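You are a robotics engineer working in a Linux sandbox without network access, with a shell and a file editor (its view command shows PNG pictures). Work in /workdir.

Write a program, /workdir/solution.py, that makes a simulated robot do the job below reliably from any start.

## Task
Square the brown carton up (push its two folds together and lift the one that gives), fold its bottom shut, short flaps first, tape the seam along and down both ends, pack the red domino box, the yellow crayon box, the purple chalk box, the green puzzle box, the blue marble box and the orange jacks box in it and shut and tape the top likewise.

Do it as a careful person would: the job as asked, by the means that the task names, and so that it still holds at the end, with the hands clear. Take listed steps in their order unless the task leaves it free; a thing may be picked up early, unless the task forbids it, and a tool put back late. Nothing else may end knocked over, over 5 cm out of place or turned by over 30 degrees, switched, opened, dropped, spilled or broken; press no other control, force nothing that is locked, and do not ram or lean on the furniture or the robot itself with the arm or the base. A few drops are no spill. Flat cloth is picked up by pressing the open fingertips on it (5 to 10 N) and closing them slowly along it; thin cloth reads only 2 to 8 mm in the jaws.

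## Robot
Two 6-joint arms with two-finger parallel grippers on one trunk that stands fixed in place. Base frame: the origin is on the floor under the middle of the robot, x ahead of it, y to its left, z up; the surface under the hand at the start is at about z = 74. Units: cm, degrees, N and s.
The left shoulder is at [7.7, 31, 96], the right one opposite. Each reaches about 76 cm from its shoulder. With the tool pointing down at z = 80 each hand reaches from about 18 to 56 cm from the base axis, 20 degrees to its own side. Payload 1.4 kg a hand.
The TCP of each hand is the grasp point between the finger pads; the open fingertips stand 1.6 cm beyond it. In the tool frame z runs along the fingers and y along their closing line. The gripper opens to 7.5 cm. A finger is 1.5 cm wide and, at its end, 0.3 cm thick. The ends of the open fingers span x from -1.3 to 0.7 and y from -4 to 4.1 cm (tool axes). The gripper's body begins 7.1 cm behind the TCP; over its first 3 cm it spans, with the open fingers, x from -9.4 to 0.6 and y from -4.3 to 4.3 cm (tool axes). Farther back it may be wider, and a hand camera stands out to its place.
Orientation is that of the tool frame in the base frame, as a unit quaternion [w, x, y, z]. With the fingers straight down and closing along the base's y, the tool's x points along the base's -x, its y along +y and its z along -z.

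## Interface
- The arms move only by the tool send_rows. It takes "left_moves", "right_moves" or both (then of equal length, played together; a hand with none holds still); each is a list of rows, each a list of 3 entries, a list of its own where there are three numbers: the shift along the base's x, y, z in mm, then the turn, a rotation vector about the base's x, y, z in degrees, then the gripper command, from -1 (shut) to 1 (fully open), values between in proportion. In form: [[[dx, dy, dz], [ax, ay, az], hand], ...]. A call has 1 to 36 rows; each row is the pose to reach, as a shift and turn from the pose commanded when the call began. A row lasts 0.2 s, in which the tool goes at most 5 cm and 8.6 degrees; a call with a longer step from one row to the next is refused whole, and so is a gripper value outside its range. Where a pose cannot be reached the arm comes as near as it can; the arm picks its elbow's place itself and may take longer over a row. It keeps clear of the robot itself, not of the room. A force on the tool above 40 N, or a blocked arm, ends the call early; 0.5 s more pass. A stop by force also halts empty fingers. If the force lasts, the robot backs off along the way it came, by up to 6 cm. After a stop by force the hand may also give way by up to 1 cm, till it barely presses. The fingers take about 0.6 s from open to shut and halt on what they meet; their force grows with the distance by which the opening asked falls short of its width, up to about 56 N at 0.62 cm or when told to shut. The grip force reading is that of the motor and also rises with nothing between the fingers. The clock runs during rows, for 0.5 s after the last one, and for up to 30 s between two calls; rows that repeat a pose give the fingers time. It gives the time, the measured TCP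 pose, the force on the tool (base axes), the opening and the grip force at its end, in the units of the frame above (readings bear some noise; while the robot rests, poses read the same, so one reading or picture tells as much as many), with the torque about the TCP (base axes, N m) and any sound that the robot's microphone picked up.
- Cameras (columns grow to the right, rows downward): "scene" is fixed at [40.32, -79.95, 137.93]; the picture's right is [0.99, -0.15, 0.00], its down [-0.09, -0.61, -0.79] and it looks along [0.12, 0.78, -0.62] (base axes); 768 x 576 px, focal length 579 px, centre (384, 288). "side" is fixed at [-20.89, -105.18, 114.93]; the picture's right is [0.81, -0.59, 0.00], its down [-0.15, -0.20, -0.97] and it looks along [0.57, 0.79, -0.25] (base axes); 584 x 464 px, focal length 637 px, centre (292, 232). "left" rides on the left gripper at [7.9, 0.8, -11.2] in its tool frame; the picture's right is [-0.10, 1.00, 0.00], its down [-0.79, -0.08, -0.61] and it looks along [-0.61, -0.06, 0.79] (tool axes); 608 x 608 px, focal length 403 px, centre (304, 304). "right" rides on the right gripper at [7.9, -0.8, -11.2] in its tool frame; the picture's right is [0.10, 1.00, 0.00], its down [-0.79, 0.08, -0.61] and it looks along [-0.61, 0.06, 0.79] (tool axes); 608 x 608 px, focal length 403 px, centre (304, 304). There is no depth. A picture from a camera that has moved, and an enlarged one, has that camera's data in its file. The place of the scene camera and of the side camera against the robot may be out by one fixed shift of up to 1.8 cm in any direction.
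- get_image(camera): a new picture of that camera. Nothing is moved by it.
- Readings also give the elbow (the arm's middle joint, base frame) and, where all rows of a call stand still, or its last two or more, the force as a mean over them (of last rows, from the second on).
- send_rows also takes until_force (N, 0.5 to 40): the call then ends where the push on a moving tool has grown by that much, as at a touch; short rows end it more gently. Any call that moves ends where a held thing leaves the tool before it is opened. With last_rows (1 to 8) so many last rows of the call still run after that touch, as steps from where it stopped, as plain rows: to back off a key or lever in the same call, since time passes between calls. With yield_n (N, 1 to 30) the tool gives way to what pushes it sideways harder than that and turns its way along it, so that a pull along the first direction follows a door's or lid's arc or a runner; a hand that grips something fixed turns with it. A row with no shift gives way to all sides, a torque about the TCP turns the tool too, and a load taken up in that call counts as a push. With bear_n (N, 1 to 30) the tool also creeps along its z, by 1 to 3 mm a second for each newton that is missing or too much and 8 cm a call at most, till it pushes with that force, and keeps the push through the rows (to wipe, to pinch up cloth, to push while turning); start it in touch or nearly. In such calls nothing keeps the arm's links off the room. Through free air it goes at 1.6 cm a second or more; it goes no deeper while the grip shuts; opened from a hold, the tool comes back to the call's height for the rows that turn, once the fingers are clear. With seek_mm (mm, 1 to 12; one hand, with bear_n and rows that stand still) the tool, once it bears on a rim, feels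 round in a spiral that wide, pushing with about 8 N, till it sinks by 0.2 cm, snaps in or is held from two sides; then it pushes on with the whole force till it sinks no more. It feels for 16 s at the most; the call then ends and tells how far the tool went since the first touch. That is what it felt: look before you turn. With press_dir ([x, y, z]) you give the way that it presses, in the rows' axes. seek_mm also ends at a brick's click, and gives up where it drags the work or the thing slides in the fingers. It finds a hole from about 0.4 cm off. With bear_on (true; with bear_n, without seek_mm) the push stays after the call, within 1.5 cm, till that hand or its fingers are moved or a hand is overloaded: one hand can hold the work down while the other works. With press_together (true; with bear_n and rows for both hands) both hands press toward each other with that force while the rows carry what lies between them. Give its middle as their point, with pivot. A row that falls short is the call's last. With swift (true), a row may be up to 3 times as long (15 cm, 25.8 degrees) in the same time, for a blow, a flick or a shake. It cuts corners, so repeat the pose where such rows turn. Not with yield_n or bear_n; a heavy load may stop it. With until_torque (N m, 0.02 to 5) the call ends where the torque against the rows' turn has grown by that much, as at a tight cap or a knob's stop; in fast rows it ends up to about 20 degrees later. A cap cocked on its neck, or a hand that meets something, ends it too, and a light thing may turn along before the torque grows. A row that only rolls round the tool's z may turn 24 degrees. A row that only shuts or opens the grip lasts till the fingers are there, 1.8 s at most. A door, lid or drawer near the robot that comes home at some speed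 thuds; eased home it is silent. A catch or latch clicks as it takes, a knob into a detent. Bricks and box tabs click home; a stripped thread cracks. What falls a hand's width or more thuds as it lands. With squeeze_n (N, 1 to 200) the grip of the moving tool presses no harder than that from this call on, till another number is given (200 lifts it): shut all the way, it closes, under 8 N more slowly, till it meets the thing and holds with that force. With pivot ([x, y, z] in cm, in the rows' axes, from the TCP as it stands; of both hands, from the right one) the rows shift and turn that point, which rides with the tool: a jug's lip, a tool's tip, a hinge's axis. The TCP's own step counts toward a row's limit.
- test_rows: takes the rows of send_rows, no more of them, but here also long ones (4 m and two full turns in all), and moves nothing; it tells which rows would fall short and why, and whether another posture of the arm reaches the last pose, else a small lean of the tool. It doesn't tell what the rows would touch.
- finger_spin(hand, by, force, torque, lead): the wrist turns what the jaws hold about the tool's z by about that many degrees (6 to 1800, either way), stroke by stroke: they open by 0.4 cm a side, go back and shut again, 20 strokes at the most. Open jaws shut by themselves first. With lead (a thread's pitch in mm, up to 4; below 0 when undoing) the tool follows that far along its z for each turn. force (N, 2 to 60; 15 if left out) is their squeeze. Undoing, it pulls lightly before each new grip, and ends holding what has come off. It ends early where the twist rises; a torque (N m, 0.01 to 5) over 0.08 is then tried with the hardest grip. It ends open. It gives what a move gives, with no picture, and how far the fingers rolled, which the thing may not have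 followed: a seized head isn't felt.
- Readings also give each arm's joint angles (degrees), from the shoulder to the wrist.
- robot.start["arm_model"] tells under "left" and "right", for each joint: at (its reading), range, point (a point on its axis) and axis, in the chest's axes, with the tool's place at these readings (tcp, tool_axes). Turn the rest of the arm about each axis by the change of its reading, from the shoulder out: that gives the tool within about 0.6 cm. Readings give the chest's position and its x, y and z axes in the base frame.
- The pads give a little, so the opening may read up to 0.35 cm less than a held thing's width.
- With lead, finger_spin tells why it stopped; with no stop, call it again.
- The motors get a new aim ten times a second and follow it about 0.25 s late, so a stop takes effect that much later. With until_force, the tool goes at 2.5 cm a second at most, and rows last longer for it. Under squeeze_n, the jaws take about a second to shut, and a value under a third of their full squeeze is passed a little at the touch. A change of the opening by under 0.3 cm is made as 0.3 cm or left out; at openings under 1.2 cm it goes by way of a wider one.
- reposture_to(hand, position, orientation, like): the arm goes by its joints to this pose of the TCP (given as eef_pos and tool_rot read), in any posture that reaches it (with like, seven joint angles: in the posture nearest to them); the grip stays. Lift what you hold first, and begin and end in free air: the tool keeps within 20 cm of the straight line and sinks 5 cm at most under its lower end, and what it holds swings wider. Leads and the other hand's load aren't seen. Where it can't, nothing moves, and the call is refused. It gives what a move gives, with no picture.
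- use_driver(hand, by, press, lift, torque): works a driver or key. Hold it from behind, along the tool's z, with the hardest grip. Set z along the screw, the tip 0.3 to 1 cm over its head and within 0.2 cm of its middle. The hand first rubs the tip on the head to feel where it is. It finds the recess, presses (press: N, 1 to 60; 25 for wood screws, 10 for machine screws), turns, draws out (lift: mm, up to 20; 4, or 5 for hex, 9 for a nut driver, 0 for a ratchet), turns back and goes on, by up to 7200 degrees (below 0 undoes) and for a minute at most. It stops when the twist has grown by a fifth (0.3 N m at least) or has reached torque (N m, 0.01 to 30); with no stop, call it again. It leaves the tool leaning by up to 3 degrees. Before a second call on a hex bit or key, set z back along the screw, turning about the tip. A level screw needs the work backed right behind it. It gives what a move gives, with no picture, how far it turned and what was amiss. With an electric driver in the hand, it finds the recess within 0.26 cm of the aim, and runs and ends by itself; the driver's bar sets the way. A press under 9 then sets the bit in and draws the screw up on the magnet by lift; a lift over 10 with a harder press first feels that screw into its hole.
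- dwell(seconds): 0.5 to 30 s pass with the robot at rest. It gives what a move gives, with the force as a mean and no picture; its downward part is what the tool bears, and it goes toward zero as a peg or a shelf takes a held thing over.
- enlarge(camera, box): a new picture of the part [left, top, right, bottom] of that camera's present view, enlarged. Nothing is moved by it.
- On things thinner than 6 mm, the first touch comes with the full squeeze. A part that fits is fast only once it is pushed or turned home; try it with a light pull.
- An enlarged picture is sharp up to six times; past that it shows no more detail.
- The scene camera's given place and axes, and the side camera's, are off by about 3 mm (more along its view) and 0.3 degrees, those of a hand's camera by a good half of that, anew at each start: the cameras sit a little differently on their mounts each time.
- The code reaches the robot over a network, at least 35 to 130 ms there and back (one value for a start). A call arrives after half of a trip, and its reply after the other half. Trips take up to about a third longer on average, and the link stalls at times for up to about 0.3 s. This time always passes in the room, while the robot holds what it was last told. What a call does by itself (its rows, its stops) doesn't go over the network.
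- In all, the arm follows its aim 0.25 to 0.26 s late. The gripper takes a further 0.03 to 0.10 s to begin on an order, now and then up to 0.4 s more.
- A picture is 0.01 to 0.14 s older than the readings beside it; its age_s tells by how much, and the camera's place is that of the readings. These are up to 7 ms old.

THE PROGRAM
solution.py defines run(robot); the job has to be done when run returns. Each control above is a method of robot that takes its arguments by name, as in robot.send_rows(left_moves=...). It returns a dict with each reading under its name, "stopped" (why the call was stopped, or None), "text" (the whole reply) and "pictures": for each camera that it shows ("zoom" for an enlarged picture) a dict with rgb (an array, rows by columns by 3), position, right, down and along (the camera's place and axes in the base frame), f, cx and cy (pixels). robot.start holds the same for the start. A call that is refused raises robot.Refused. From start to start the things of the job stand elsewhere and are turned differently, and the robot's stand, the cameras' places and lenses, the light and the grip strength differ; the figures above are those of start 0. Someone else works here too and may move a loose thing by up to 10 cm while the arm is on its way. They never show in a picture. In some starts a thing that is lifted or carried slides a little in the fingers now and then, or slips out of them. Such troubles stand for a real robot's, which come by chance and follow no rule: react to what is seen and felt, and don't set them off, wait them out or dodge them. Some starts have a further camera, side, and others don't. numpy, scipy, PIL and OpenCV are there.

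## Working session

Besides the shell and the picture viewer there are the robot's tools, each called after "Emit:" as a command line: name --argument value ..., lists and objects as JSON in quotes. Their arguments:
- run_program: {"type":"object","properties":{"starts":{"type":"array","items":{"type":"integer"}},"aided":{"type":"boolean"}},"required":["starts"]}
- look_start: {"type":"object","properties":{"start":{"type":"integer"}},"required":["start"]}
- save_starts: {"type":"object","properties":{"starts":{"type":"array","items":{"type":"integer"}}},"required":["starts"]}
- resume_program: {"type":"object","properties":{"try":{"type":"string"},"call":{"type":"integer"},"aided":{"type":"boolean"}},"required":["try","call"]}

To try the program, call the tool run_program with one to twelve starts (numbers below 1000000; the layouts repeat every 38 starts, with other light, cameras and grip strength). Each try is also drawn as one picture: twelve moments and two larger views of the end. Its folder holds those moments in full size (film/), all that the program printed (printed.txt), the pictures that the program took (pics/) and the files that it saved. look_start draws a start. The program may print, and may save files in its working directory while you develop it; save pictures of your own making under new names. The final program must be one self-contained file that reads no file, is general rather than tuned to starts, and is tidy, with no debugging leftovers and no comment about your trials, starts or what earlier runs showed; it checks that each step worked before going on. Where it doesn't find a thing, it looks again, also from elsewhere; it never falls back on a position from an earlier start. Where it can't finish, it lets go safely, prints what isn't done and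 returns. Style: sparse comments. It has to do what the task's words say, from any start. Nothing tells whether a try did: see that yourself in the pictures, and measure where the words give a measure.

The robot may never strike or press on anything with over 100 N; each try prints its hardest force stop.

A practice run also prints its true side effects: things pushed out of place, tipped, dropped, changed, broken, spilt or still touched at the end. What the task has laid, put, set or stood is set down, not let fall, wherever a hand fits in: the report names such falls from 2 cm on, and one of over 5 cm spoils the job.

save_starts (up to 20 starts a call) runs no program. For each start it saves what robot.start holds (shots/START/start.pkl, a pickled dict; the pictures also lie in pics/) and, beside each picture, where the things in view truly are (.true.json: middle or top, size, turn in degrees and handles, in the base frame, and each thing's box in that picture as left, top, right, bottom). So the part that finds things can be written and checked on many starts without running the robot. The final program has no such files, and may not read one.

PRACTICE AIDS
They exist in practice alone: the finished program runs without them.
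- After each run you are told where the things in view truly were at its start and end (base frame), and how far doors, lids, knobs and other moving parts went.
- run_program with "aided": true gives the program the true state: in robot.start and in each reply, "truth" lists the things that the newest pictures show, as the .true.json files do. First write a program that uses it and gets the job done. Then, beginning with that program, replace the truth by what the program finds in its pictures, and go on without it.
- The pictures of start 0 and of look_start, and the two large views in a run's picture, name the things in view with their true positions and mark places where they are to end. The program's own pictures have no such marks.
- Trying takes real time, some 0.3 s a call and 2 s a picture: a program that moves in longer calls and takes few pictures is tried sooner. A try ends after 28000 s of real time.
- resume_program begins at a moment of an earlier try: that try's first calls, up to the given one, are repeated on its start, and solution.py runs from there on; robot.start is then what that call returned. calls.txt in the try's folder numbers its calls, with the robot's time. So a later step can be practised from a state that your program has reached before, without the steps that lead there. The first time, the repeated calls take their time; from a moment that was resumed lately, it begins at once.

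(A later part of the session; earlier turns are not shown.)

```bash
cd /workdir && cat src2/d_bot.py
```

```text
# ---------------------------------------------------------------- motion

FINGER = np.array([(0.7, 0, 1.6), (-1.3, 0, 1.6), (0.7, 0.3, 1.6), (-1.3, 0.3, 1.6), (0.7, 0, -0.5), (-3.2, 0, -0.5),
                   (-1, 1.0, -0.5), (0.7, 0, -3), (-5.6, 0, -3), (-1.5, 2.0, -3), (0.7, 0, -6.5), (-8.8, 0, -6.5),
                   (-0.5, 3.3, -6.5), (-4, 3.5, -6.5)])
PALM = np.array([(x, y, z) for x in (-9.4, -4.4, 0.6) for y in (-4.5, 0, 4.5) for z in (-7.1, -11)])
LENS, SIGHT = vec(7.9, 0, -11.2), unit(vec(-0.61, 0, 0.79))
FINGER_EDGES = [(0, 4), (4, 7), (7, 10), (1, 5), (5, 8), (8, 11), (2, 6), (3, 6), (6, 9), (9, 12), (9, 13), (13, 11)]
MOST_LEAD = 9.9
TRUNK_FRONT, TRUNK_TOP = 18.0, 87.0


@lru_cache(maxsize=None)
def outline(opening):
    """Points strewn over the hand, in the tool's frame."""
    finger = np.vstack([np.linspace(FINGER[i], FINGER[j], 4) for i, j in FINGER_EDGES]) + (0, opening / 2, 0)
    camera = LENS + 1.6 * np.vstack([np.eye(3), -np.eye(3)])
    neck = [(-4.4 + 3.8 * cosd(a), 3.8 * sind(a), z) for a in range(0, 360, 45) for z in (-14, -18)]
    return np.vstack([finger, finger * (1, -1, 1), PALM, camera, np.linspace(LENS, (1, 0, -12), 4), neck])


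class Arm(Linkage):
    """What one arm is meant to do, and the command that makes its soft joints do it."""

    def __init__(self, hand):
        super().__init__(hand)
        self.name, self.nominal, self.mount = hand, Linkage(hand), np.zeros(6)
        self.goal = self.sent = self.turning = None
        self.adrift = False
        self.opening, self.push, self.way, self.trim = 7.5, np.zeros(3), np.zeros(6), np.zeros(6)
        self.lag = np.array([-STICTION, STICTION])
        self.carry()

    def carry(self, shape=None, grip=np.eye(4), weight=0.0, tip=FINGERTIP):
        """What the hand holds, the tool's pose in that thing's frame, its weight and the tool's point that counts."""
        self.load = apply(inv(grip), shape.rows[::3, 0]) if shape else np.zeros((0, 3))
        self.grip, self.weight, self.tip = grip, weight, tip

    def strength(self, T, push):
        """The share of this push that the arm can give before it counts as blocked."""
        q = self.ik(T)[0]
        return min(1.0, MOST_LEAD / (gap(self.fk(q + self.give(q, push, self.tip)), self.fk(q))[0] + 1e-6))

    def command(self, T, push):
        q, push = self.ik(T)[0], push * self.strength(T, push)
        moved = np.abs(q - self.turning) > 0.15
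        self.way = np.where(moved, np.sign(q - self.turning), self.way)
        self.turning = np.where(moved, q, self.turning)
        lead = self.give(q, push, self.tip)
        if self.weight:
            lead += self.give(q, Z * self.weight, apply(inv(self.grip), 2.5 * Z))
        q = np.clip(q + lead + self.trim + np.where(self.way > 0, self.lag[1], self.lag[0]), Q_LOW, Q_HIGH)
        q[2] = max(q[2], FORE_BEND + 6)
        return self.nominal.fk(q)

    def learn(self, before, now):
        """Notes by how much each joint has stopped short of its command, after a move through free air."""
        short = np.clip(self.nominal.ik(self.sent)[0] - now, -2.5, 2.5)
        for side, sign in enumerate((-1, 1)):
            telling = (self.way == sign) & ((now - before) * sign > 2)
            self.lag[side] += 0.35 * telling * (short - self.lag[side])

    def pieces(self, q, opening):
        """The arm as convex pieces, each of points and a radius."""
        shoulder, elbow, pitch, wrist, T = self.chain(q)
        fingers = [(apply(T, (FINGER + (0, opening / 2, 0)) * (1, s, 1)), 0.0) for s in (-1, 1)]
        links = ((apply(T, (-4.4, 0, -12)), wrist, 3.8, 2), (wrist, pitch, 4.6, 3), (pitch, elbow, 3.8, 6),
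                 (elbow, shoulder, 4.3, 6), (apply(T, LENS), apply(T, (1, 0, -13)), 1.6, 3))
        return fingers + [(apply(T, PALM), 0.0)] + [(np.linspace(a, b, n), r) for a, b, r, n in links]

    def from_trunk(self, q):
        balls = self.balls(q)
        balls = balls[np.linalg.norm(balls[:, :3] - self.base, axis=1) > 12]
        off = balls[:, [0, 2]] - (TRUNK_FRONT, TRUNK_TOP)
        return (np.linalg.norm(off.clip(0), axis=1) + off.max(1).clip(None, 0) - balls[:, 3] / 2).min()

    def balls(self, q, opening=None):
        pieces = self.pieces(q, self.opening if opening is None else opening) + [(apply(self.fk(q), self.load), 0.0)]
        return np.vstack([np.column_stack([pts, np.full(len(pts), r)]) for pts, r in pieces])


def distance(balls, others):
    return (np.linalg.norm(balls[:, None, :3] - others[:, :3], axis=2) - balls[:, 3:] - others[:, 3]).min()


class Bot:
    """Moves the hands through poses given in the base frame, and takes pictures."""

    def __init__(self, robot):
        self.robot, self.last, self.heard = robot, robot.start, ""
        self.arm = {h: Arm(h) for h in HANDS}
        self.scene, self.scene_error = robot.start["pictures"]["scene"], np.zeros(6)
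        self.obstacles, self.gains = {}, {}
        for h, arm in self.arm.items():
            arm.opening, arm.turning = self.width(h), self.joints(h)
            arm.sent, arm.goal = self.reported(h), self.read(h)

    def reported(self, hand):
        w, x, y, z = self.last[hand + "_tool_rot"]
        return pose(self.last[hand + "_eef_pos"], Rotation.from_quat([x, y, z, w]).as_matrix())

    def joints(self, hand):
        return self.arm[hand].nominal.ik(self.reported(hand))[0]

    def read(self, hand):
        return self.arm[hand].fk(self.joints(hand))

    def goal(self, hand):
        return self.arm[hand].goal

    def width(self, hand):
        return float(self.last[hand + "_gripper_width"])

    def tip(self, hand):
        return apply(self.read(hand), self.arm[hand].tip)

    def miss(self, hand):
        return self.tip(hand) - apply(self.goal(hand), self.arm[hand].tip)

    def idle(self, hands=HANDS):
        return [h for h in hands if not np.any(self.arm[h].push)]

    def cramped(self, hand, T):
        """Whether this command takes the arm close to the trunk or to the other arm."""
        return self.room(hand, self.arm[hand].nominal.ik(T)[0], but=("table", *self.obstacles)) < 1.5

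    def send(self, rows, opening=None, **options):
        """Sends commands as they are, splitting long steps. Returns the reason if they were cut short."""
        rows = {h: [self.arm[h].sent] + r for h, r in rows.items()}
        fine = {h: [] for h in rows}
        for i in range(1, len(next(iter(rows.values())))):
            steps = np.array([gap(r[i - 1], r[i]) for r in rows.values()]) / (4.9, 8.4)
            n = max(1, int(np.ceil(steps.max())))
            for h, r in rows.items():
                fine[h] += [blend(r[i - 1], r[i], (k + 1) / n) for k in range(n)]
        count, grips = len(next(iter(fine.values()))), {}
        for h in fine:
            arm = self.arm[h]
            old, arm.opening = arm.opening, (opening or {}).get(h, arm.opening)
            grips[h] = np.clip(2 * np.linspace(old, arm.opening, count + 1)[1:] / 7.5 - 1, -1, 1)
        for first in range(0, count, 36):
            moves = {}
            for h, r in fine.items():
                arm = self.arm[h]
                moves[h + "_moves"] = [[(10 * (T[:3, 3] - arm.sent[:3, 3])).tolist(),
                                        to_rotvec(T[:3, :3] @ arm.sent[:3, :3].T).tolist(), float(grip)]
                                       for T, grip in zip(r[first:first + 36], grips[h][first:])]
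            try:
                if any(self.cramped(h, T) for h, r in fine.items() for T in r[first:first + 36][::-2]):
                    verdict = self.robot.test_rows(**moves)["text"]
                    expect("fall short" not in verdict, verdict)
                self.last = self.robot.send_rows(**moves, **options)
            except self.robot.Refused as refusal:
                raise Failure(f"a move was refused: {refusal}")
            for h, r in fine.items():
                self.arm[h].sent = r[first:first + 36][-1]
            self.heard += "".join(line for line in self.last["text"].splitlines() if line.startswith("heard"))
            why = self.last["stopped"] or "; ".join(str(v) for k, v in self.last.items() if "out of reach" in k)
            if why:
                halted, meant = HANDS if self.last["stopped"] else list(fine), {h: self.arm[h].sent for h in HANDS}
                for h in halted:
                    lag = 0 if self.last["stopped"] else np.where(self.arm[h].way > 0, *self.arm[h].lag[::-1])
                    self.arm[h].sent, self.arm[h].adrift = self.arm[h].nominal.fk(self.joints(h) + lag), True
                # a pinched flap that turns on its crease is reported as lost, though the jaws still have it
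                lost = re.search(r"row (\d+) \((\w+) hand\).*left the tool", why)
                if lost and not self.arm[lost[2]].weight and self.width(lost[2]) > 0.1:
                    done = min(first + int(lost[1]), count - 1)
                    return self.send({h: fine.get(h, [meant[h]] * count)[done:] for h in HANDS}, **options)
                for h in halted:
                    self.arm[h].goal, self.arm[h].push, self.arm[h].trim = self.read(h), np.zeros(3), np.zeros(6)
                return why
        return None

    def anchor(self, hand):
        """After the robot has changed a command by itself: sets it to the one that is on record here."""
        arm = self.arm[hand]
        x, y, z, w = Rotation.from_matrix(arm.sent[:3, :3]).as_quat()
        with suppress(self.robot.Refused):
            self.last = self.robot.reposture_to(hand=hand, position=arm.sent[:3, 3].tolist(), orientation=[w, x, y, z],
                                                like=self.last[hand + "_joint angles"])
            arm.adrift = bool(self.last["stopped"])

    def press_together(self, force, rows):
        """For a moment, presses the shut hands toward each other harder than commands alone can."""
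        still = [[[0, 0, 0], [0, 0, 0], -1]] * rows
        self.last = self.robot.send_rows(left_moves=still, right_moves=still, bear_n=force, press_together=True)
        for hand, arm in self.arm.items():
            arm.adrift = True
            self.anchor(hand)

    def play(self, poses, push=None, **options):
        """One row for each pose; a hand's push changes evenly to the new one on the way."""
        poses = {**{h: [self.goal(h)] for h in push or {}}, **poses}
        count, rows = max(len(p) for p in poses.values()), {}
        for h, path in poses.items():
            arm = self.arm[h]
            old, new = arm.push, np.asarray((push or {}).get(h, arm.push), float)
            rows[h] = [arm.command(path[min(i, len(path) - 1)], old + (new - old) * (i + 1) / count)
                       for i in range(count)]
            arm.goal, arm.push = path[-1], new
        why = self.send(rows, **options)
        if why:
            raise Failure(why)

    def move(self, step=2.5, turn=6.0, rows=1, **ways):
        """Straight lines through each hand's waypoints; the hands pass their waypoints together."""
        options = {k: ways.pop(k) for k in list(ways) if k not in HANDS}
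        ways = {h: [self.goal(h)] + (w if isinstance(w, list) else [w]) for h, w in ways.items()}
        poses = {h: [] for h in ways}
        for i in range(1, max(len(w) for w in ways.values())):
            ends = {h: (w[min(i - 1, len(w) - 1)], w[min(i, len(w) - 1)]) for h, w in ways.items()}
            n = max(max(gap(*e)[0] / step, gap(*e)[1] / turn) for e in ends.values())
            n = max(rows, int(np.ceil(n - 1e-6)))
            for h, e in ends.items():
                poses[h] += [self.arm[h].eased(blend(*e, (k + 1) / n), self.arm[h].tip) for k in range(n)]
        if not options and self.idle(poses) == list(poses):
            poses = {h: path + path[-1:] * 2 for h, path in poses.items()}
        self.play(poses, **options)

    def press(self, rows=4, **forces):
        self.play({h: [self.goal(h)] * rows for h in forces}, forces)

    def settle(self, *hands, within=0.2, tries=3):
        """In free air: trims the commands until the tips are where they are meant to be."""
        for _ in range(tries):
            off = [h for h in hands if np.linalg.norm(self.miss(h)) > within]
            if not off:
                break
            for h in off:
                arm = self.arm[h]
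                error = arm.ik(arm.goal)[0] - self.joints(h)
                error[np.abs(error) < 0.2 * STICTION + 0.05] = 0
                reverse = error * arm.way < 0
                arm.trim = np.clip(arm.trim + np.where(reverse, 0.3, 0.9) * error, -2.5, 2.5)
                arm.way = np.where(error != 0, np.sign(error), arm.way)
            self.play({h: [self.goal(h)] * 2 for h in off})

    def creep(self, hand, path):
        """In free air, pose by pose: what the joints fall short by at each is added to the next command."""
        arm = self.arm[hand]
        for T in path:
            self.move(**{hand: T}, step=1.4, turn=3.5)
            if np.linalg.norm(self.miss(hand)) < 2.5:
                arm.trim = np.clip(arm.trim + 0.75 * (arm.ik(arm.goal)[0] - self.joints(hand)), -3, 3)

    def back_off(self, hand):
        """Takes the hand away from what it is close to."""
        arm = self.arm[hand]
        for way in (3.2 * Z - 2.5 * arm.goal[:3, 2], 5 * Z, 5 * Z + 2 * X, 4 * Z + 4 * X):
            arm.goal = self.read(hand)
            if self.room(hand, self.joints(hand)) > 2:
                return
            with suppress(Failure):
                return self.move(**{hand: shifted(arm.goal, way)}, step=1.2)

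    def jaws(self, rows=4, squeeze=None, **widths):
        """Sets the openings, in cm."""
        for h, w in widths.items():
            self.arm[h].opening = w
        options = {} if squeeze is None else {"squeeze_n": squeeze}
        if widths:
            self.send({h: [self.arm[h].sent] * rows for h in widths}, **options)

    def room(self, hand, q, opening=None, but=()):
        """How far the arm, at these joint angles, keeps from the table, the things, the trunk and the other arm."""
        other = self.arm[OTHER[hand]]
        balls = self.arm[hand].balls(q, opening)
        gaps = [distance(balls, other.balls(other.ik(other.goal)[0])) - 3, self.arm[hand].from_trunk(q)]
        gaps += [(shape.clearance(apply(inv(T), balls[:, :3])) - balls[:, 3]).min()
                 for name, (shape, T) in self.obstacles.items() if name not in but]
        return min(gaps + ([] if "table" in but else [(balls[:, 2] - balls[:, 3]).min() - TABLE - 3]))

    def route(self, hand, stations, step):
        arm, path = self.arm[hand], [stations[0]]
        for a, b in zip(stations, stations[1:]):
            probe = [arm.fk(a + (b - a) * t) for t in np.linspace(0, 1, 5)]
            n = 4 * max(max(gap(A, B)[0] / step, gap(A, B)[1] / (2 * step)) for A, B in zip(probe, probe[1:]))
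            path += list(np.linspace(a, b, int(np.ceil(n)) + 1)[1:])
        return path

    def travel(self, hand, goal, step=3.5):
        """Goes by the joints, over or round whatever is in the way."""
        arm = self.arm[hand]
        ends = [self.goal(hand), arm.eased(goal, arm.tip)]
        if arm.margin(ends[1]) < -1:
            raise Failure(f"the {hand} hand cannot reach {goal[:3, 3].round()}")
        qs = [arm.ik(T)[0] for T in ends]
        tight = [min(self.room(hand, q), 2.5) - 0.3 for q in qs]

        def aside(T, up, back, out=0):
            U = shifted(T, up * Z + back * unit((arm.base - T[:3, 3]) * (1, 1, 0)) + out * arm.side * Y)
            return arm.ik(arm.eased(U, arm.tip))[0]

        def slack(path, floor):
            least = np.inf
            for i, q in enumerate(path):
                wanted = min(2.5, tight[0] + 0.5 * i, tight[1] + 0.5 * (len(path) - 1 - i))
                least = min(least, self.room(hand, q) - wanted)
                if least < floor:
                    break
            return least

        detours = [(0, 0), (5, 0), (10, 0), (16, 2), (3, 9), (11, 10), (20, 10), (8, 18), (3, 2, 16)]
        best = (-np.inf, None)
        for first, second in sorted(((a, b) for a in detours for b in detours), key=lambda p: sum(p[0] + p[1])):
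            vias = [aside(T, *d) for T, d in zip(ends, (first, second)) if any(d)]
            if all((q > Q_LOW).all() and (q < Q_HIGH).all() for q in vias):
                path = self.route(hand, [qs[0], *vias, qs[1]], step)
                best = max(best, (slack(path, best[0]), path), key=lambda b: b[0])
                if best[0] >= 0:
                    break
        if best[0] < -2:
            raise Failure(f"the {hand} hand finds no free way to {goal[:3, 3].round()}")
        if arm.adrift:
            self.anchor(hand)
        arm.trim = np.zeros(6)
        self.play({hand: [arm.fk(q) for q in best[1][1:]] + [ends[1]] * 3})
        if not arm.weight and not arm.adrift:
            arm.learn(best[1][max(-5, -len(best[1]))], self.joints(hand))

    def veil(self, hand, q, points):
        """The share of the points that the arm, at these joint angles, hides from the scene camera."""
        balls, eye = self.arm[hand].balls(q), np.asarray(self.scene["position"])
        rays = (points - eye) / np.linalg.norm(points - eye, axis=1, keepdims=True)
        off = np.linalg.norm(np.cross(balls[:, None, :3] - eye, rays), axis=2)
        return (off < 1.25 * balls[:, 3:] + 2.5).any(0).mean()

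    def rests(self, hand):
        """Joint angles at which the hand is up and out of the way."""
        arm = self.arm[hand]
        turns = [rot(Z, arm.side * azimuth) for azimuth in range(-30, 76, 15)]
        poses = [pose(arm.base + R @ vec(r, 0, 6), R @ aim(leaning(X, 10), -X)) for R in turns for r in (19, 28)]
        return [q for q, _ in map(arm.ik, poses) if self.room(hand, q) > 5]

    def stand_back(self, points, hands=HANDS):
        """Takes the hands up and out of the scene camera's way to the points."""
        for h in self.idle(hands):
            arm = self.arm[h]
            now = arm.ik(arm.goal)[0]
            choices = [now] * int(self.room(h, now) > 3) + self.rests(h)
            if choices:
                q = min(choices, key=lambda q: self.veil(h, q, points) + 0.002 * gap(arm.fk(q), arm.goal)[0])
                if q is not now:
                    self.travel(h, arm.fk(q))

    def make_way(self, hand, *poses):
        """Takes the other arm back if it is near the hand's way through these poses."""
        arm, other = self.arm[hand], self.arm[OTHER[hand]]
        stations = [arm.ik(arm.eased(T, arm.tip))[0] for T in (arm.goal, *poses)]
        way = np.vstack([arm.balls(a + t * (b - a)) for a, b in zip(stations, stations[1:]) for t in (0.5, 0.75, 1)])
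        if self.idle([other.name]) and distance(way, other.balls(other.ik(other.goal)[0])) < 6:
            rest = max(self.rests(other.name), default=None,
                       key=lambda q: min(12, distance(way, other.balls(q))) - 0.02 * gap(other.fk(q), other.goal)[0])
            if rest is not None:
                self.travel(other.name, other.fk(rest))

    def picture(self, camera, around=None, radius=0.0):
        """A new picture; of the scene camera, enlarged about a point."""
        if camera in HANDS:
            self.last = self.robot.dwell(seconds=0.5)
        if around is None or camera != "scene":
            return self.robot.get_image(camera=camera)["pictures"][camera]
        whole = View(self.scene, camera_pose(self.scene))
        height, width = whole.free.shape
        half = np.array([4 / 3, 1]) * whole.f * radius / np.linalg.norm(around - whole.T[:3, 3])
        half *= min(1.0, width / 2 / half[0], height / 2 / half[1])
        middle = np.clip(whole.project(around), half, (width, height) - half)
        box = [int(c) for c in (*(middle - half), *(middle + half))]
        return self.robot.enlarge(camera=camera, box=box)["pictures"]["zoom"]

    def lens(self, view):
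        """The true pose of a view's camera, as far as the errors of the robot are known."""
        if view.camera not in HANDS:
            return nudged(view.given, self.scene_error)
        arm = self.arm[view.camera]
        return nudged(arm.fk(view.joints) @ inv(arm.nominal.fk(view.joints)) @ view.given, arm.mount)

    def view(self, camera, around=None, radius=0.0, picture=None):
        picture = picture or self.picture(camera, around, radius)
        view = View(picture, camera_pose(picture))
        view.camera, view.given = camera, view.T
        view.joints = self.joints(camera) if camera in HANDS else None
        view.T = self.lens(view)
        for h, arm in self.arm.items():
            pieces = arm.pieces(self.joints(h), self.width(h))
            for pts, radius in pieces[:3] if h == camera else pieces:
                view.cover(pts, 1.25 * radius + (0.6 if h == camera else 1.2))
        if self.gains.get(camera) is None:
            self.gains[camera] = view.cast()
        view.develop(np.ones(3) if self.gains[camera] is None else self.gains[camera])
        return view


def camera_pose(picture):
    left, _, right = np.linalg.svd(np.column_stack([picture[k] for k in ("right", "down", "along")]).astype(float))
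    return pose(picture["position"], left @ right)


def watching(target, eye, side):
    """The tool's pose with its camera at the eye and the target in the free upper half of the picture."""
    sight = rot(Y, 14) @ SIGHT
    return reaching(eye, aim(np.asarray(target) - eye, side) @ aim(sight, X).T, LENS)
```

```bash
cd /workdir && cat src2/f_look.py src2/e_cal.py; cat exp/f3.py; cat exp/dev2.py
```

```text
# ---------------------------------------------------------------- finding things

# the colour that gives a thing away, its height and the size of its patch
MARKS = {"carton": ("card", 0.5, 20), "gun": ("tape", 4, 8), **{c: (c, 0.7 * s[2], 4) for c, s in TOYS.items()}}
BENCH = np.array([(x, y, TABLE + 2) for x in (32, 44, 56) for y in range(-50, 40, 12)], float)


class Lookout:
    """Knows where the things are."""

    def __init__(self, robot):
        self.bot = Bot(robot)
        self.things, self.held, self.table_views, self.zones = self.bot.obstacles, {}, [], []
        self.table = self.gun_home = None

    def where(self, name):
        return self.things[name][1]

    def corners(self, name):
        shape, T = self.things[name]
        return apply(T, shape.corners)

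    def glance(self, hand, target, away=34.0, side=None, steep=65):
        """A view of the target from the hand's camera, or None if the arm cannot get one."""
        bot, arm, choices = self.bot, self.bot.arm[hand], []
        home = unit((arm.base - target) * (1, 1, 0) if side is None else side)
        for rise, bearing, far in product((75, 60, 45, 33), (0, -35, 35), (1, 1.3)):
            side = rot(Z, bearing) @ home
            T = watching(target, target + far * away * (side * cosd(rise) + Z * sind(rise)), side)
            q, margin = arm.ik(T)
            if margin > 5 and bot.room(hand, q) > 4:
                choices.append((abs(rise - steep) + abs(bearing) / 3 + 50 * far, T))
        if not choices:
            return None
        bot.travel(hand, min(choices, key=lambda c: c[0])[1])
        return bot.view(hand)

    def patches(self, view, name):
        """Where the view shows the thing's colour, other than on what is known."""
        others = [(s, T) for n, (s, T) in self.things.items() if n in ("gun", "sign") and n != name]
        return [p for p in spots(view, *MARKS[name], 4) if all(s.clearance(apply(inv(T), p + 2 * Z)) >= 1 for s, T in others)
                and (name == "carton" or self.table is None or self.table.inset([p]) > (-4 if name in TOYS else -12))]

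    def scan(self, view, name, shapes):
        """The best sighting of the thing among the patches of its colour, or None."""
        reach, turn = 2 + MARKS[name][2] / 3, 90 if name in TOYS else 180
        found = [locate([view], shape, pose(p), reach + 2 * (shape in FALLEN_GUNS), turn)
                 for p in self.patches(view, name) for shape in shapes]
        return max((s for s in found if s.sure), key=lambda s: s.merit, default=None)

    def sweep(self, hands, near):
        """Views of the table: the scene camera's, then the hands', nearest first."""
        self.bot.stand_back(BENCH if near is None else near + 6 * np.vstack([np.eye(3), -np.eye(3)[:2]]))
        yield self.bot.view("scene", vec(46, 8, TABLE) if near is None else near, 32)
        yield self.bot.view("scene")
        targets = [(h, vec(x, y * self.bot.arm[h].side, TABLE)) for h in hands for y in (15, 55, 35, -5, 72) for x in (42, 62)]
        if near is not None:
            targets = [(hands[0], near)] + sorted(targets, key=lambda t: np.linalg.norm(t[1] - near))
        for hand, target in targets:
            self.bot.stand_back(target[None], [OTHER[hand]])
            view = self.bot.idle([hand]) and self.glance(hand, target)
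            if view:
                yield view

    def search(self, name, shapes, hands=HANDS):
        near, tried = self.where(name)[:3, 3] if name in self.things else None, []
        self.bot.jaws(**{h: 0 for h in self.bot.idle() if h not in self.held}, rows=2)
        for view in self.sweep(hands, near):
            seen = self.scan(view, name, shapes)
            for p in self.patches(view, name)[:2] if view.camera in HANDS else []:
                if not seen and all(np.linalg.norm(p - q) > 6 for q in tried):
                    tried.append(p)
                    closer = self.glance(view.camera, p + 4 * Z, 40)
                    seen = closer and self.scan(closer, name, shapes)
            if seen:
                self.things[name] = seen.shape, seen.T
                return
        raise Failure(f"the {name} is not to be found")

    def see_carton(self, shapes=None, guess=None, reach=1.5, turn=5.0, free=(), views=()):
        """Finds the carton near the guess, in the likeliest of these shapes. The free hands may go and look."""
        bot = self.bot
        shapes, guess = shapes or [self.things["carton"][0]], self.where("carton") if guess is None else guess
        middle = guess[:3, 3] + shapes[0].middle * Z
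        bot.stand_back(apply(guess, shapes[0].corners[::3]), free)
        views = [bot.view("scene", middle, 21 + reach), *views]

        def best(reach, turn):
            return max((locate(views, shape, guess, reach, turn) for shape in shapes), key=lambda s: s.merit)

        seen = best(reach, turn)
        if not seen.sure or seen.share < 0.8 or seen.doubt > 0.15:
            idle = [h for h in bot.idle() if all(v.camera != h for v in views)]
            views += filter(None, (self.glance(h, middle, 40) if h in free else bot.view(h) for h in idle))
            seen = best(reach, turn)
        if not seen.fair or seen.merit < 0.8:
            views[0] = bot.view("scene", middle, 36)
            near, far = best(reach, turn), best(14, 60)
            if far.fair and (not seen.fair or far.merit > near.merit + 0.1):
                seen = far
        expect(seen.fair, "the carton is not to be seen as it should be")
        self.things["carton"] = seen.shape, seen.T
        return views

    def calibrate(self):
        """Takes the flat carton as a target, to learn where the hands and the cameras truly are."""
        bot = self.bot
        for _ in range(3):
            self.search("carton", [FLAT])
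            bot.stand_back(self.corners("carton")[::3])
            T = self.where("carton")
            views = [bot.view("scene", T[:3, 3], 26)]
            sign = locate([bot.view("scene")], SIGN, pose(T[:3, 3] + 24 * X), 26, 45)
            if sign.sure:
                self.things["sign"] = SIGN, sign.T
            for hand in HANDS:
                for U in viewpoints(bot, hand, T[:3, 3], 8):
                    bot.travel(hand, U)
                    views.append(bot.view(hand))
                bot.stand_back(self.corners("carton")[::3], [hand])
            views.append(bot.view("scene", T[:3, 3], 26))
            fits = [(v, resect(v, FLAT, T, 2 if v.camera == "scene" else 6)) for v in views]
            fits = [(v, cov) for v, cov in fits if cov is not None]
            T, misfit = adjust(bot, fits, T)
            good = [v.camera for (v, _), m in zip(fits, misfit) if m < 6]
            if good.count("scene") == 2 and min(good.count(h) for h in HANDS) >= 5:
                break
        else:
            raise Failure("the cameras and the arms do not agree")
        for h, arm in bot.arm.items():
            arm.goal, arm.turning = bot.read(h), bot.joints(h)
        for view in views:
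            view.T = bot.lens(view)
        self.things["carton"], self.table_views = (FLAT, T), views[::2]

    def survey(self):
        bot = self.bot
        bot.stand_back(BENCH)
        whole, close = bot.view("scene"), bot.view("scene", vec(48, 14, TABLE), 30)
        if "sign" in self.things:
            self.things["sign"] = SIGN, locate([whole], SIGN, self.where("sign"), 4, 4).T
        looks = [self.glance("right", vec(x, y, TABLE), 40) for x, y in ((58, -58), (38, -62))]
        looks = [v for v in looks if v]
        self.table, self.table_views = Tabletop(self.table_views + [whole] + looks), []
        for name, views in [("gun", looks + [whole])] + [(colour, [close, whole]) for colour in TOYS]:
            shape = GUN if name == "gun" else toy(name, TOYS[name])
            seen = next(filter(None, (self.scan(v, name, [shape]) for v in views)), None)
            if seen:
                self.things[name] = shape, seen.T
            else:
                self.search(name, [shape], HANDS[::-1] if name == "gun" else HANDS)
        self.gun_home = self.where("gun")


# ---------------------------------------------------------------- calibration

FLAT = carton(0, wall=2)
ARM_DOUBT = vec(0.6, 0.6, 0.6, 2.5, 2.5, 2.5, 0.9, 0.9, 0.9, 0.15, 0.15, 0.15, 0.2, 0.2, 0.2)
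SCENE_DOUBT = vec(1.0, 1.0, 1.0, 0.3, 0.3, 0.3)


def difference(A, B):
    D = inv(A) @ B
    return np.concatenate([D[:3, 3], to_rotvec(D[:3, :3])])


def resect(view, shape, T, swing):
    """Fits the view's camera to a thing at T. Returns the fit's covariance, or None if the thing isn't there."""
    sight = T[:3, 3] - view.T[:3, 3]
    grid = np.radians(np.arange(-swing, swing + 0.1)) * np.linalg.norm(sight)
    shifts = (grid[:, None, None] * view.T[:3, 0] + grid[:, None] * view.T[:3, 1]).reshape(-1, 3)
    rolls = np.arange(-(swing // 2), swing // 2 + 1) * 2.0
    scores = np.array([view.agreement(shape, turned(T, rot(sight, r), T[:3, 3]), shifts, 0.8)[0] for r in rolls])
    i, k = np.unravel_index(scores.argmax(), scores.shape)
    R = from_rotvec(np.degrees(np.cross(unit(sight), unit(sight + shifts[k])))) @ rot(sight, rolls[i])
    start, x = pose(view.T[:3, 3], R.T @ view.T[:3, :3]), np.zeros(6)
    scale = np.linalg.norm(sight) / view.f
    for reach in (1.2, 0.8, 0.5, 0.3, 0.2, 0.15):
        view.T = nudged(start, x)
        p, at, normal, count = view.edges(shape, T, reach)

        def misses(x):
            return ((view.project(apply(T, p), nudged(start, x)) - at) * normal).sum(1) * scale

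        x, H = robust_fit(misses, x, reach / 2.5, vec(5, 5, 5, 30, 30, 30))
    view.T = nudged(start, x)
    good = (np.abs(misses(x)) < 0.1).sum()
    return 0.15 ** 2 * np.linalg.inv(H) if good > max(45, 0.5 * count) else None


def viewpoints(bot, hand, target, count):
    """Poses from which the hand sees the target, with joint angles as unlike as can be."""
    arm, random, found = bot.arm[hand], np.random.default_rng(0), []
    for tried in range(5000):
        eye = target + random.uniform((-28, -28, 24), (14, 28, 44))
        T = watching(target, eye, random.normal(size=3))
        q, margin = arm.ik(T)
        if margin > 10 and abs(q[4] - 90) < 60 and arm.balls(q)[:, 2].min() > TABLE + 12 and T[0, 3] < 58:
            if arm.chain(q)[3][0] > 20 and bot.room(hand, q) > (6 if tried < 1500 else 3.5):
                found.append(q)
        if len(found) >= (90 if tried < 1500 else 25):
            break
    if len(found) < count:
        raise Failure(f"the {hand} hand cannot get a look at the carton")
    found = np.array(found)
    chosen = [found[found[:, 5].argmin()]]
    while len(chosen) < count:
        apart = np.linalg.norm((found[:, None] - chosen) * (1.5, 1, 1, 1, 1, 0.6), axis=2).min(1)
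        chosen.append(found[apart.argmax()])
    return [arm.fk(q) for q in sorted(chosen, key=lambda q: q[5])]


def adjust(bot, fits, T):
    """Finds the errors of arms and cameras from views fitted to a thing at T; gives its pose and the views' misfits."""
    slack = {True: vec(0.1, 0.1, 0.1, 0.16, 0.16, 0.16), False: vec(0.05, 0.05, 0.05, 0.02, 0.02, 0.02)}
    weights = [np.linalg.inv(np.linalg.cholesky(cov + np.diag(slack[v.camera in HANDS] ** 2))) for v, cov in fits]
    doubt = np.concatenate([(5, 5, 10), SCENE_DOUBT, ARM_DOUBT, ARM_DOUBT])

    def misfits(x):
        bot.scene_error = x[3:9]
        for arm, part in zip(bot.arm.values(), x[9:].reshape(2, -1)):
            arm.offset, arm.shift, arm.mount = np.split(part, (6, 9))
        moved = T @ inv(slid(T, x))
        return np.array([w @ difference(v.T, moved @ bot.lens(v)) for (v, _), w in zip(fits, weights)])

    x = least_squares(lambda x: np.concatenate([misfits(x).ravel(), x / doubt]), 0 * doubt, x_scale=doubt,
                      loss="soft_l1", f_scale=2.0, max_nfev=25).x
    return slid(T, x), np.linalg.norm(misfits(x), axis=1)
NAMES=['cal','survey','room','square','stand','half','turned','taped','upright',*TOYS,'half2','turned2','taped2','end']
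def main(robot):
    j=begin(robot,FROM); FROM and upgrade(j); steps=dict(zip(NAMES,j.steps())); name=FROM and FROM.split('/')[1]
    if FROM: j.held={h:(*t,None,5.5)[:4] for h,t in j.held.items()}; sh=j.things['carton'][0]; j.things['carton']=(UPRIGHT if sh.roll==90 and name in ('upright','back',*TOYS) else sh),j.where('carton'); sh.__dict__.setdefault('flaps',(0,0,0))
    for name in NAMES[NAMES.index({'back':'orange'}.get(name,name))+1 if FROM else 0:NAMES.index(TO)+1]:
        j.persist(steps[name][1])
        if name in ('survey','room','end'): report(j)
        if name in TOYS: toys(j,name)
        if name=='room': log('  spot',j.spot)
        checkpoint(j,name)
    if TO=='end': j.leave(); log('DONE')

# ---- development helpers
import json, pickle, time, os, traceback
np.set_printoptions(precision=2, suppress=True, linewidth=200)
_LOG = open('log.txt', 'a'); _TR = open('trace.txt', 'a'); _JL = open('joints.pk', 'ab'); DRY = False; _J = [None]; _N = [0]; _T = {}; _T0 = time.time()
def log(*a):
    print(*a, file=_LOG, flush=True)
def origin(skip=()):
    skip=(*skip,'creep')
    fs = [f for f in traceback.extract_stack() if f.filename.endswith('solution.py') and not f.name.startswith(('_', '<', 'origin')) and f.name not in skip]
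    return '>'.join(f'{f.name}:{f.lineno}' for f in fs[-2:])
class Counter:
    def __init__(self, robot, n=0):
        self._r, self.n, self.start, self.Refused = robot, n, robot.start, robot.Refused
    def __getattr__(self, name):
        f = getattr(self._r, name)
        def g(**k):
            self.n += 1; r = f(**k)
            if not DRY and name in ('send_rows', 'dwell') and _J[0]:
                b = _J[0].bot; old, b.last = b.last, r
                pickle.dump((self.n, name, k, {h: (a.nominal.ik(a.sent)[0], b.joints(h), a.way.copy(), a.trim.copy(), a.push.copy(), a.weight) for h, a in b.arm.items()}), _JL); _JL.flush(); b.last = old
            if r.get('truth') and r.get('pictures'): _T.update({t['name']: dict(t, n=self.n) for t in r['truth']})
            return r
        return g
class _P(pickle.Pickler):
    def persistent_id(self, o):
        if isinstance(o, type) and globals().get(o.__name__) is o and o.__module__ == Bot.__module__: return o.__name__
        if isinstance(o, Counter): return 'robot'
class _U(pickle.Unpickler):
    def persistent_load(self, k): return self.robot if k == 'robot' else globals()[k]
def checkpoint(j, name):
    if DRY: log('#', name); return
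    with open(name + '.ck', 'wb') as f: _P(f).dump((j.bot.robot.n, _N[0], j))
    log(f'CHECKPOINT {name} call {j.bot.robot.n} t {j.bot.last["clock"]} real {time.time()-_T0:.0f}')
def begin(robot, ck=None):
    rob = Counter(robot)
    if ck is None: _J[0] = Job(rob)
    else:
        u = _U(open('/workdir/runs/' + ck + '.ck', 'rb')); u.robot = rob; rob.n, _N[0], _J[0] = u.load()
        for a in _J[0].bot.arm.values(): a.__dict__.setdefault('lag', np.array([-STICTION, STICTION]))
    return _J[0]
def fresh(): return {k: t for k, t in _T.items() if t['n'] >= _J[0].bot.robot.n - 3}
def flaps(T): return {''.join(w[0] for w in k.split()[2:]): t['now'] for k, t in T.items() if k.startswith('brown carton') and 'now' in t}
def cshort(T=None):
    T = fresh() if T is None else T; f = flaps(T); c = T.get('brown carton'); w = f.get('lw', f.get('rw', 180 - f['bw'] if 'bw' in f else None))
    return (f"{c['centre']} yaw {c['yaw']} tilt {c['tilt']}" if c else '-') + f' wall {w} ' + ' '.join(f'{k}={v:.0f}' for k, v in sorted(f.items()) if k.endswith('f') and abs(v) > 2)
def keep(v, tag):
    _N[0] += 1; name = f's{_N[0]:03d}_{tag}_{v.camera}'; cv2.imwrite(name + '.png', v.raw[..., ::-1]); j = _J[0]
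    with open(name + '.pk', 'wb') as f: _P(f).dump(dict(T=v.T, f=v.f, c=v.centre, free=np.packbits(v.free > .5), gains=j.bot.gains.get(v.camera), things={k: t for k, t in j.things.items()}, truth=fresh(), camera=v.camera))
_view = Bot.view
def _viewed(self, camera, around=None, radius=0.0, picture=None):
    picture = picture or self.picture(camera, around, radius); v = _view(self, camera, picture=picture); v.raw = picture['rgb']
    if not DRY: keep(v, origin(('view', 'glance', 'sweep', 'snap')).split('>')[-1].split(':')[0])
    return v
Bot.view = _viewed
def snap(tag='', cam='side', around=None, r=24):
    j = _J[0]; b = j.bot
    if DRY: return
    if cam == 'side' and not hasattr(b, 'side'):
        try: b.side = b.robot.get_image(camera='side')['pictures']['side']
        except Exception: b.side = None
    if cam == 'side' and b.side is None: cam = 'scene'
    around = j.where('carton')[:3, 3] + 11 * Z if around is None else np.asarray(around, float)
    if cam == 'side':
        old, b.scene = b.scene, b.side; whole = View(b.side, camera_pose(b.side)); b.scene = old
        H, W = whole.free.shape; s = whole.f * r / np.linalg.norm(around - whole.T[:3, 3]); uv = whole.project(around)
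        p = b.robot.enlarge(camera='side', box=[int(c) for c in (max(0, uv[0] - s * 4 / 3), max(0, uv[1] - s), min(W, uv[0] + s * 4 / 3), min(H, uv[1] + s))])['pictures']['zoom']
    else: p = b.picture(cam, around, r)
    _N[0] += 1; cv2.imwrite(f's{_N[0]:03d}_{tag}_snap.png', p['rgb'][..., ::-1]); log('  TRUE', tag, cshort())
def brief(tag, hands=HANDS):
    b = _J[0].bot; log(f"  {tag} " + ' | '.join(f"{h[0]} {b.tip(h).round(1)} e{b.miss(h).round(1)} w{b.width(h)}" for h in hands))
def show(T): return f'({T[0,3]:.1f},{T[1,3]:.1f},{yaw_of(T):.0f})'
_send = Bot.send
def _sent(self, rows, opening=None, **o):
    why = _send(self, rows, opening, **o)
    if not DRY:
        print(self.robot.n, origin(('play', 'move', 'press')), *[f"{h[0]} {self.tip(h).round(1)} e{self.miss(h).round(1)} r{gap(self.read(h), self.goal(h))[1]:.0f} w{self.width(h)}" + (f" p{self.arm[h].push.round(0)}" if np.any(self.arm[h].push) else '') for h in HANDS if h in rows or np.any(self.arm[h].push)], *[l for l in self.last['text'].splitlines() if l.startswith('heard')], file=_TR, flush=True)
    if why: log('  !! STOP', origin(('play', 'move', 'press', 'settle', 'travel')), why[:130])
    return why
Bot.send = _sent
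_play = Bot.play
def _played(self, poses, push=None, **o):
    for h, path in poses.items():
        ms = [self.arm[h].ik(T) for T in path]; i = int(np.argmin([m[1] for m in ms]))
        if ms[i][1] < -1: log('  !! REACH', origin(('play', 'move', 'press', 'settle')), h, path[i][:3, 3], ms[i][0].round(0), round(ms[i][1], 1))
    return _play(self, poses, push, **o)
Bot.play = _played
_see = Lookout.see_carton
def _seen(self, shapes=None, guess=None, *a, **k):
    g = self.where('carton') if guess is None else guess; views = _see(self, shapes, guess, *a, **k); sh, T = self.things['carton']
    if not DRY:
        s = Sighting(views, sh, T, (.2,)); log(f'  see {origin(("see_carton",))} {show(g)}->{show(T)} r{sh.roll} w{sh.wall} n{s.count} sh{s.share:.2f} sc{s.score:.2f} v{len(views)} |', cshort())
    return views
Lookout.see_carton = _seen
_adjust = adjust
def adjust(bot, fits, T):
    U, m = _adjust(bot, fits, T); log('  cal', ''.join(v.camera[0] for v, _ in fits), m.round(0).astype(int), show(U), bot.arm['left'].offset.round(1), bot.arm['right'].offset.round(1)); return U, m
def true_of(name):
    return next((t for k, t in _T.items() if k.startswith(name if name != 'gun' else 'red tape gun') and (name == 'gun' or k.endswith('box'))), None)
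def report(j):
    out = []
    for k, (s, T) in j.things.items():
        t = true_of(k) if k in TOYS or k == 'gun' else None
        if t and k == 'gun': T = T @ pose((-4.0, -.8, 0))
        out.append(f'{k}{show(T)}' + (f'e{(T[:2,3]-t["centre"][:2]).round(1)}{wrap(yaw_of(T)-t["yaw"],180):.0f}' if t else ''))
    log('  ', ' '.join(out))
_Failure_init = Failure.__init__
def _failing(self, *a):
    _Failure_init(self, *a); log('  !! FAIL', origin(('expect', 'play', 'move', 'press', 'settle')), str(a[0])[:100] if a else '')
Failure.__init__ = _failing
_run = run
def run(robot):
    try: main(robot)
    except Exception as e:
        log('ABORT', repr(e)[:200], [(f.name, f.lineno) for f in traceback.extract_tb(e.__traceback__)][1:])
        if not DRY and 'carton' in _J[0].things: snap('abort', r=30)
def watch(fn, every=1, split=0, r=24):
    """after each move made by the function fn: log the truth and keep a picture"""
    old = Bot.move; k = [0]
    def move(self, *a, **o):
        hands = [h for h in HANDS if h in o]; line = sys._getframe(1).f_lineno
        if sys._getframe(1).f_code.co_name != fn: return old(self, *a, **o)
        parts = [o]
        if split and all(isinstance(o[h], list) for h in hands): parts = [{**o, **{h: o[h][i] for h in hands}} for i in range(len(o[hands[0]]))]
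        elif split and not any(isinstance(o[h], list) for h in hands) and any(np.any(self.arm[h].push) for h in hands):
            n = max(1, int(max(gap(self.goal(h), o[h])[0] for h in hands) / split)); parts = [{**o, **{h: blend(self.goal(h), o[h], (i + 1) / n) for h in hands}} for i in range(n)]
        for p in parts:
            old(self, *a, **p)
            if not DRY and any(np.any(self.arm[h].push) for h in HANDS):
                k[0] += 1
                if k[0] % every == 0: snap(f'{fn}{line}', r=r); brief('    ')
    Bot.move = move
import sys
def watch2(fn, r=26, parts=3):
    """after each move made by fn (lists of waypoints in a few parts): log the truth and keep a picture"""
    old = Bot.move
    def move(self, *a, **o):
        if sys._getframe(1).f_code.co_name != fn or DRY: return old(self, *a, **o)
        hands = [h for h in HANDS if h in o]; n = max(len(o[h]) if isinstance(o[h], list) else 1 for h in hands)
        for ix in np.array_split(np.arange(n), min(parts, n)):
            old(self, *a, **{**o, **{h: [o[h][i] for i in ix] for h in hands if isinstance(o[h], list)}})
            snap(f'{fn}{sys._getframe(1).f_lineno}', r=r); brief('    ', hands)
    Bot.move = move

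_tape_seen = Gunner.tape_seen
def _tseen(self, B, view):
    r = [6, 22] if DRY else _tape_seen(self, B, view); log('  tape', np.round(r, 1), 'rips', self.bot.heard.count('rip'), 'snap' in self.bot.heard); return r
Gunner.tape_seen = _tseen
_held = Gunner.see_gun_held
def _hseen(self):
    if DRY: return
    a = self.bot.arm['right']; g = a.grip; _held(self); G = self.bot.read('right') @ inv(a.grip); t = true_of('gun')
    log('  held', difference(g, a.grip).round(1), 'mid', apply(G, (-4, -.8, 2.9)).round(1), 'tilt %.0f' % np.degrees(np.arccos(G[2, 2])), t and (t['centre'], t['tilt']))
Gunner.see_gun_held = _hseen
def toys(j, n):
    t = true_of(n)
    if t: log('  TOY', n, apply(inv(j.where('carton')), t['centre']).round(1), round(wrap(t['yaw'] - yaw_of(j.where('carton')), 180)), t['tilt'])
def upgrade(j):
    if hasattr(j,'spot'): j.__dict__.setdefault('landing', j.spot + (0, 0.8 * (j.spot[0] - 43)))
    sh=j.things['carton'][0]; sh.__dict__.setdefault('limp', sh.roll<=0 and sh.roll>-180 and max(sh.flaps)<45)
    return j
_up=upgrade
def upgrade(j):
    _up(j); sh,T=j.things.get('gun',(None,None))
    if sh is not None: j.things['gun']=next((s for s in FALLEN_GUNS if s.roll==getattr(sh,'roll',0)),GUN),T
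    return j
def resync(j, n):
    """for a resume from a call between checkpoints"""
    b=j.bot; b.last=b.robot.start; b.robot.n=n
    for h,a in b.arm.items(): a.sent,a.goal,a.push,a.trim,a.opening,a.adrift,a.turning=b.reported(h),b.read(h),0*Z,np.zeros(6),b.width(h),True,b.joints(h)
def go_on(j,frm,to):
    steps=dict(zip(NAMES,j.steps()))
    for name in NAMES[NAMES.index(frm)+1:NAMES.index(to)+1]:
        j.persist(steps[name][1])
        if name in ('survey','room','end'): report(j)
        if name in TOYS: toys(j,name)
        checkpoint(j,name)
    if to=='end': j.leave(); log('DONE')
NAMES=['cal','survey','room','square','stand','half','turned','taped','upright',*TOYS,'half2','turned2','taped2','end']
_srch=Lookout.search
def _search(self,name,*a,**k):
    _srch(self,name,*a,**k); t=true_of(name); log('  found',name,getattr(self.things[name][0],'roll',''),show(self.where(name)),t and (t['centre'],t['yaw'],t['tilt']))
Lookout.search=_search
```

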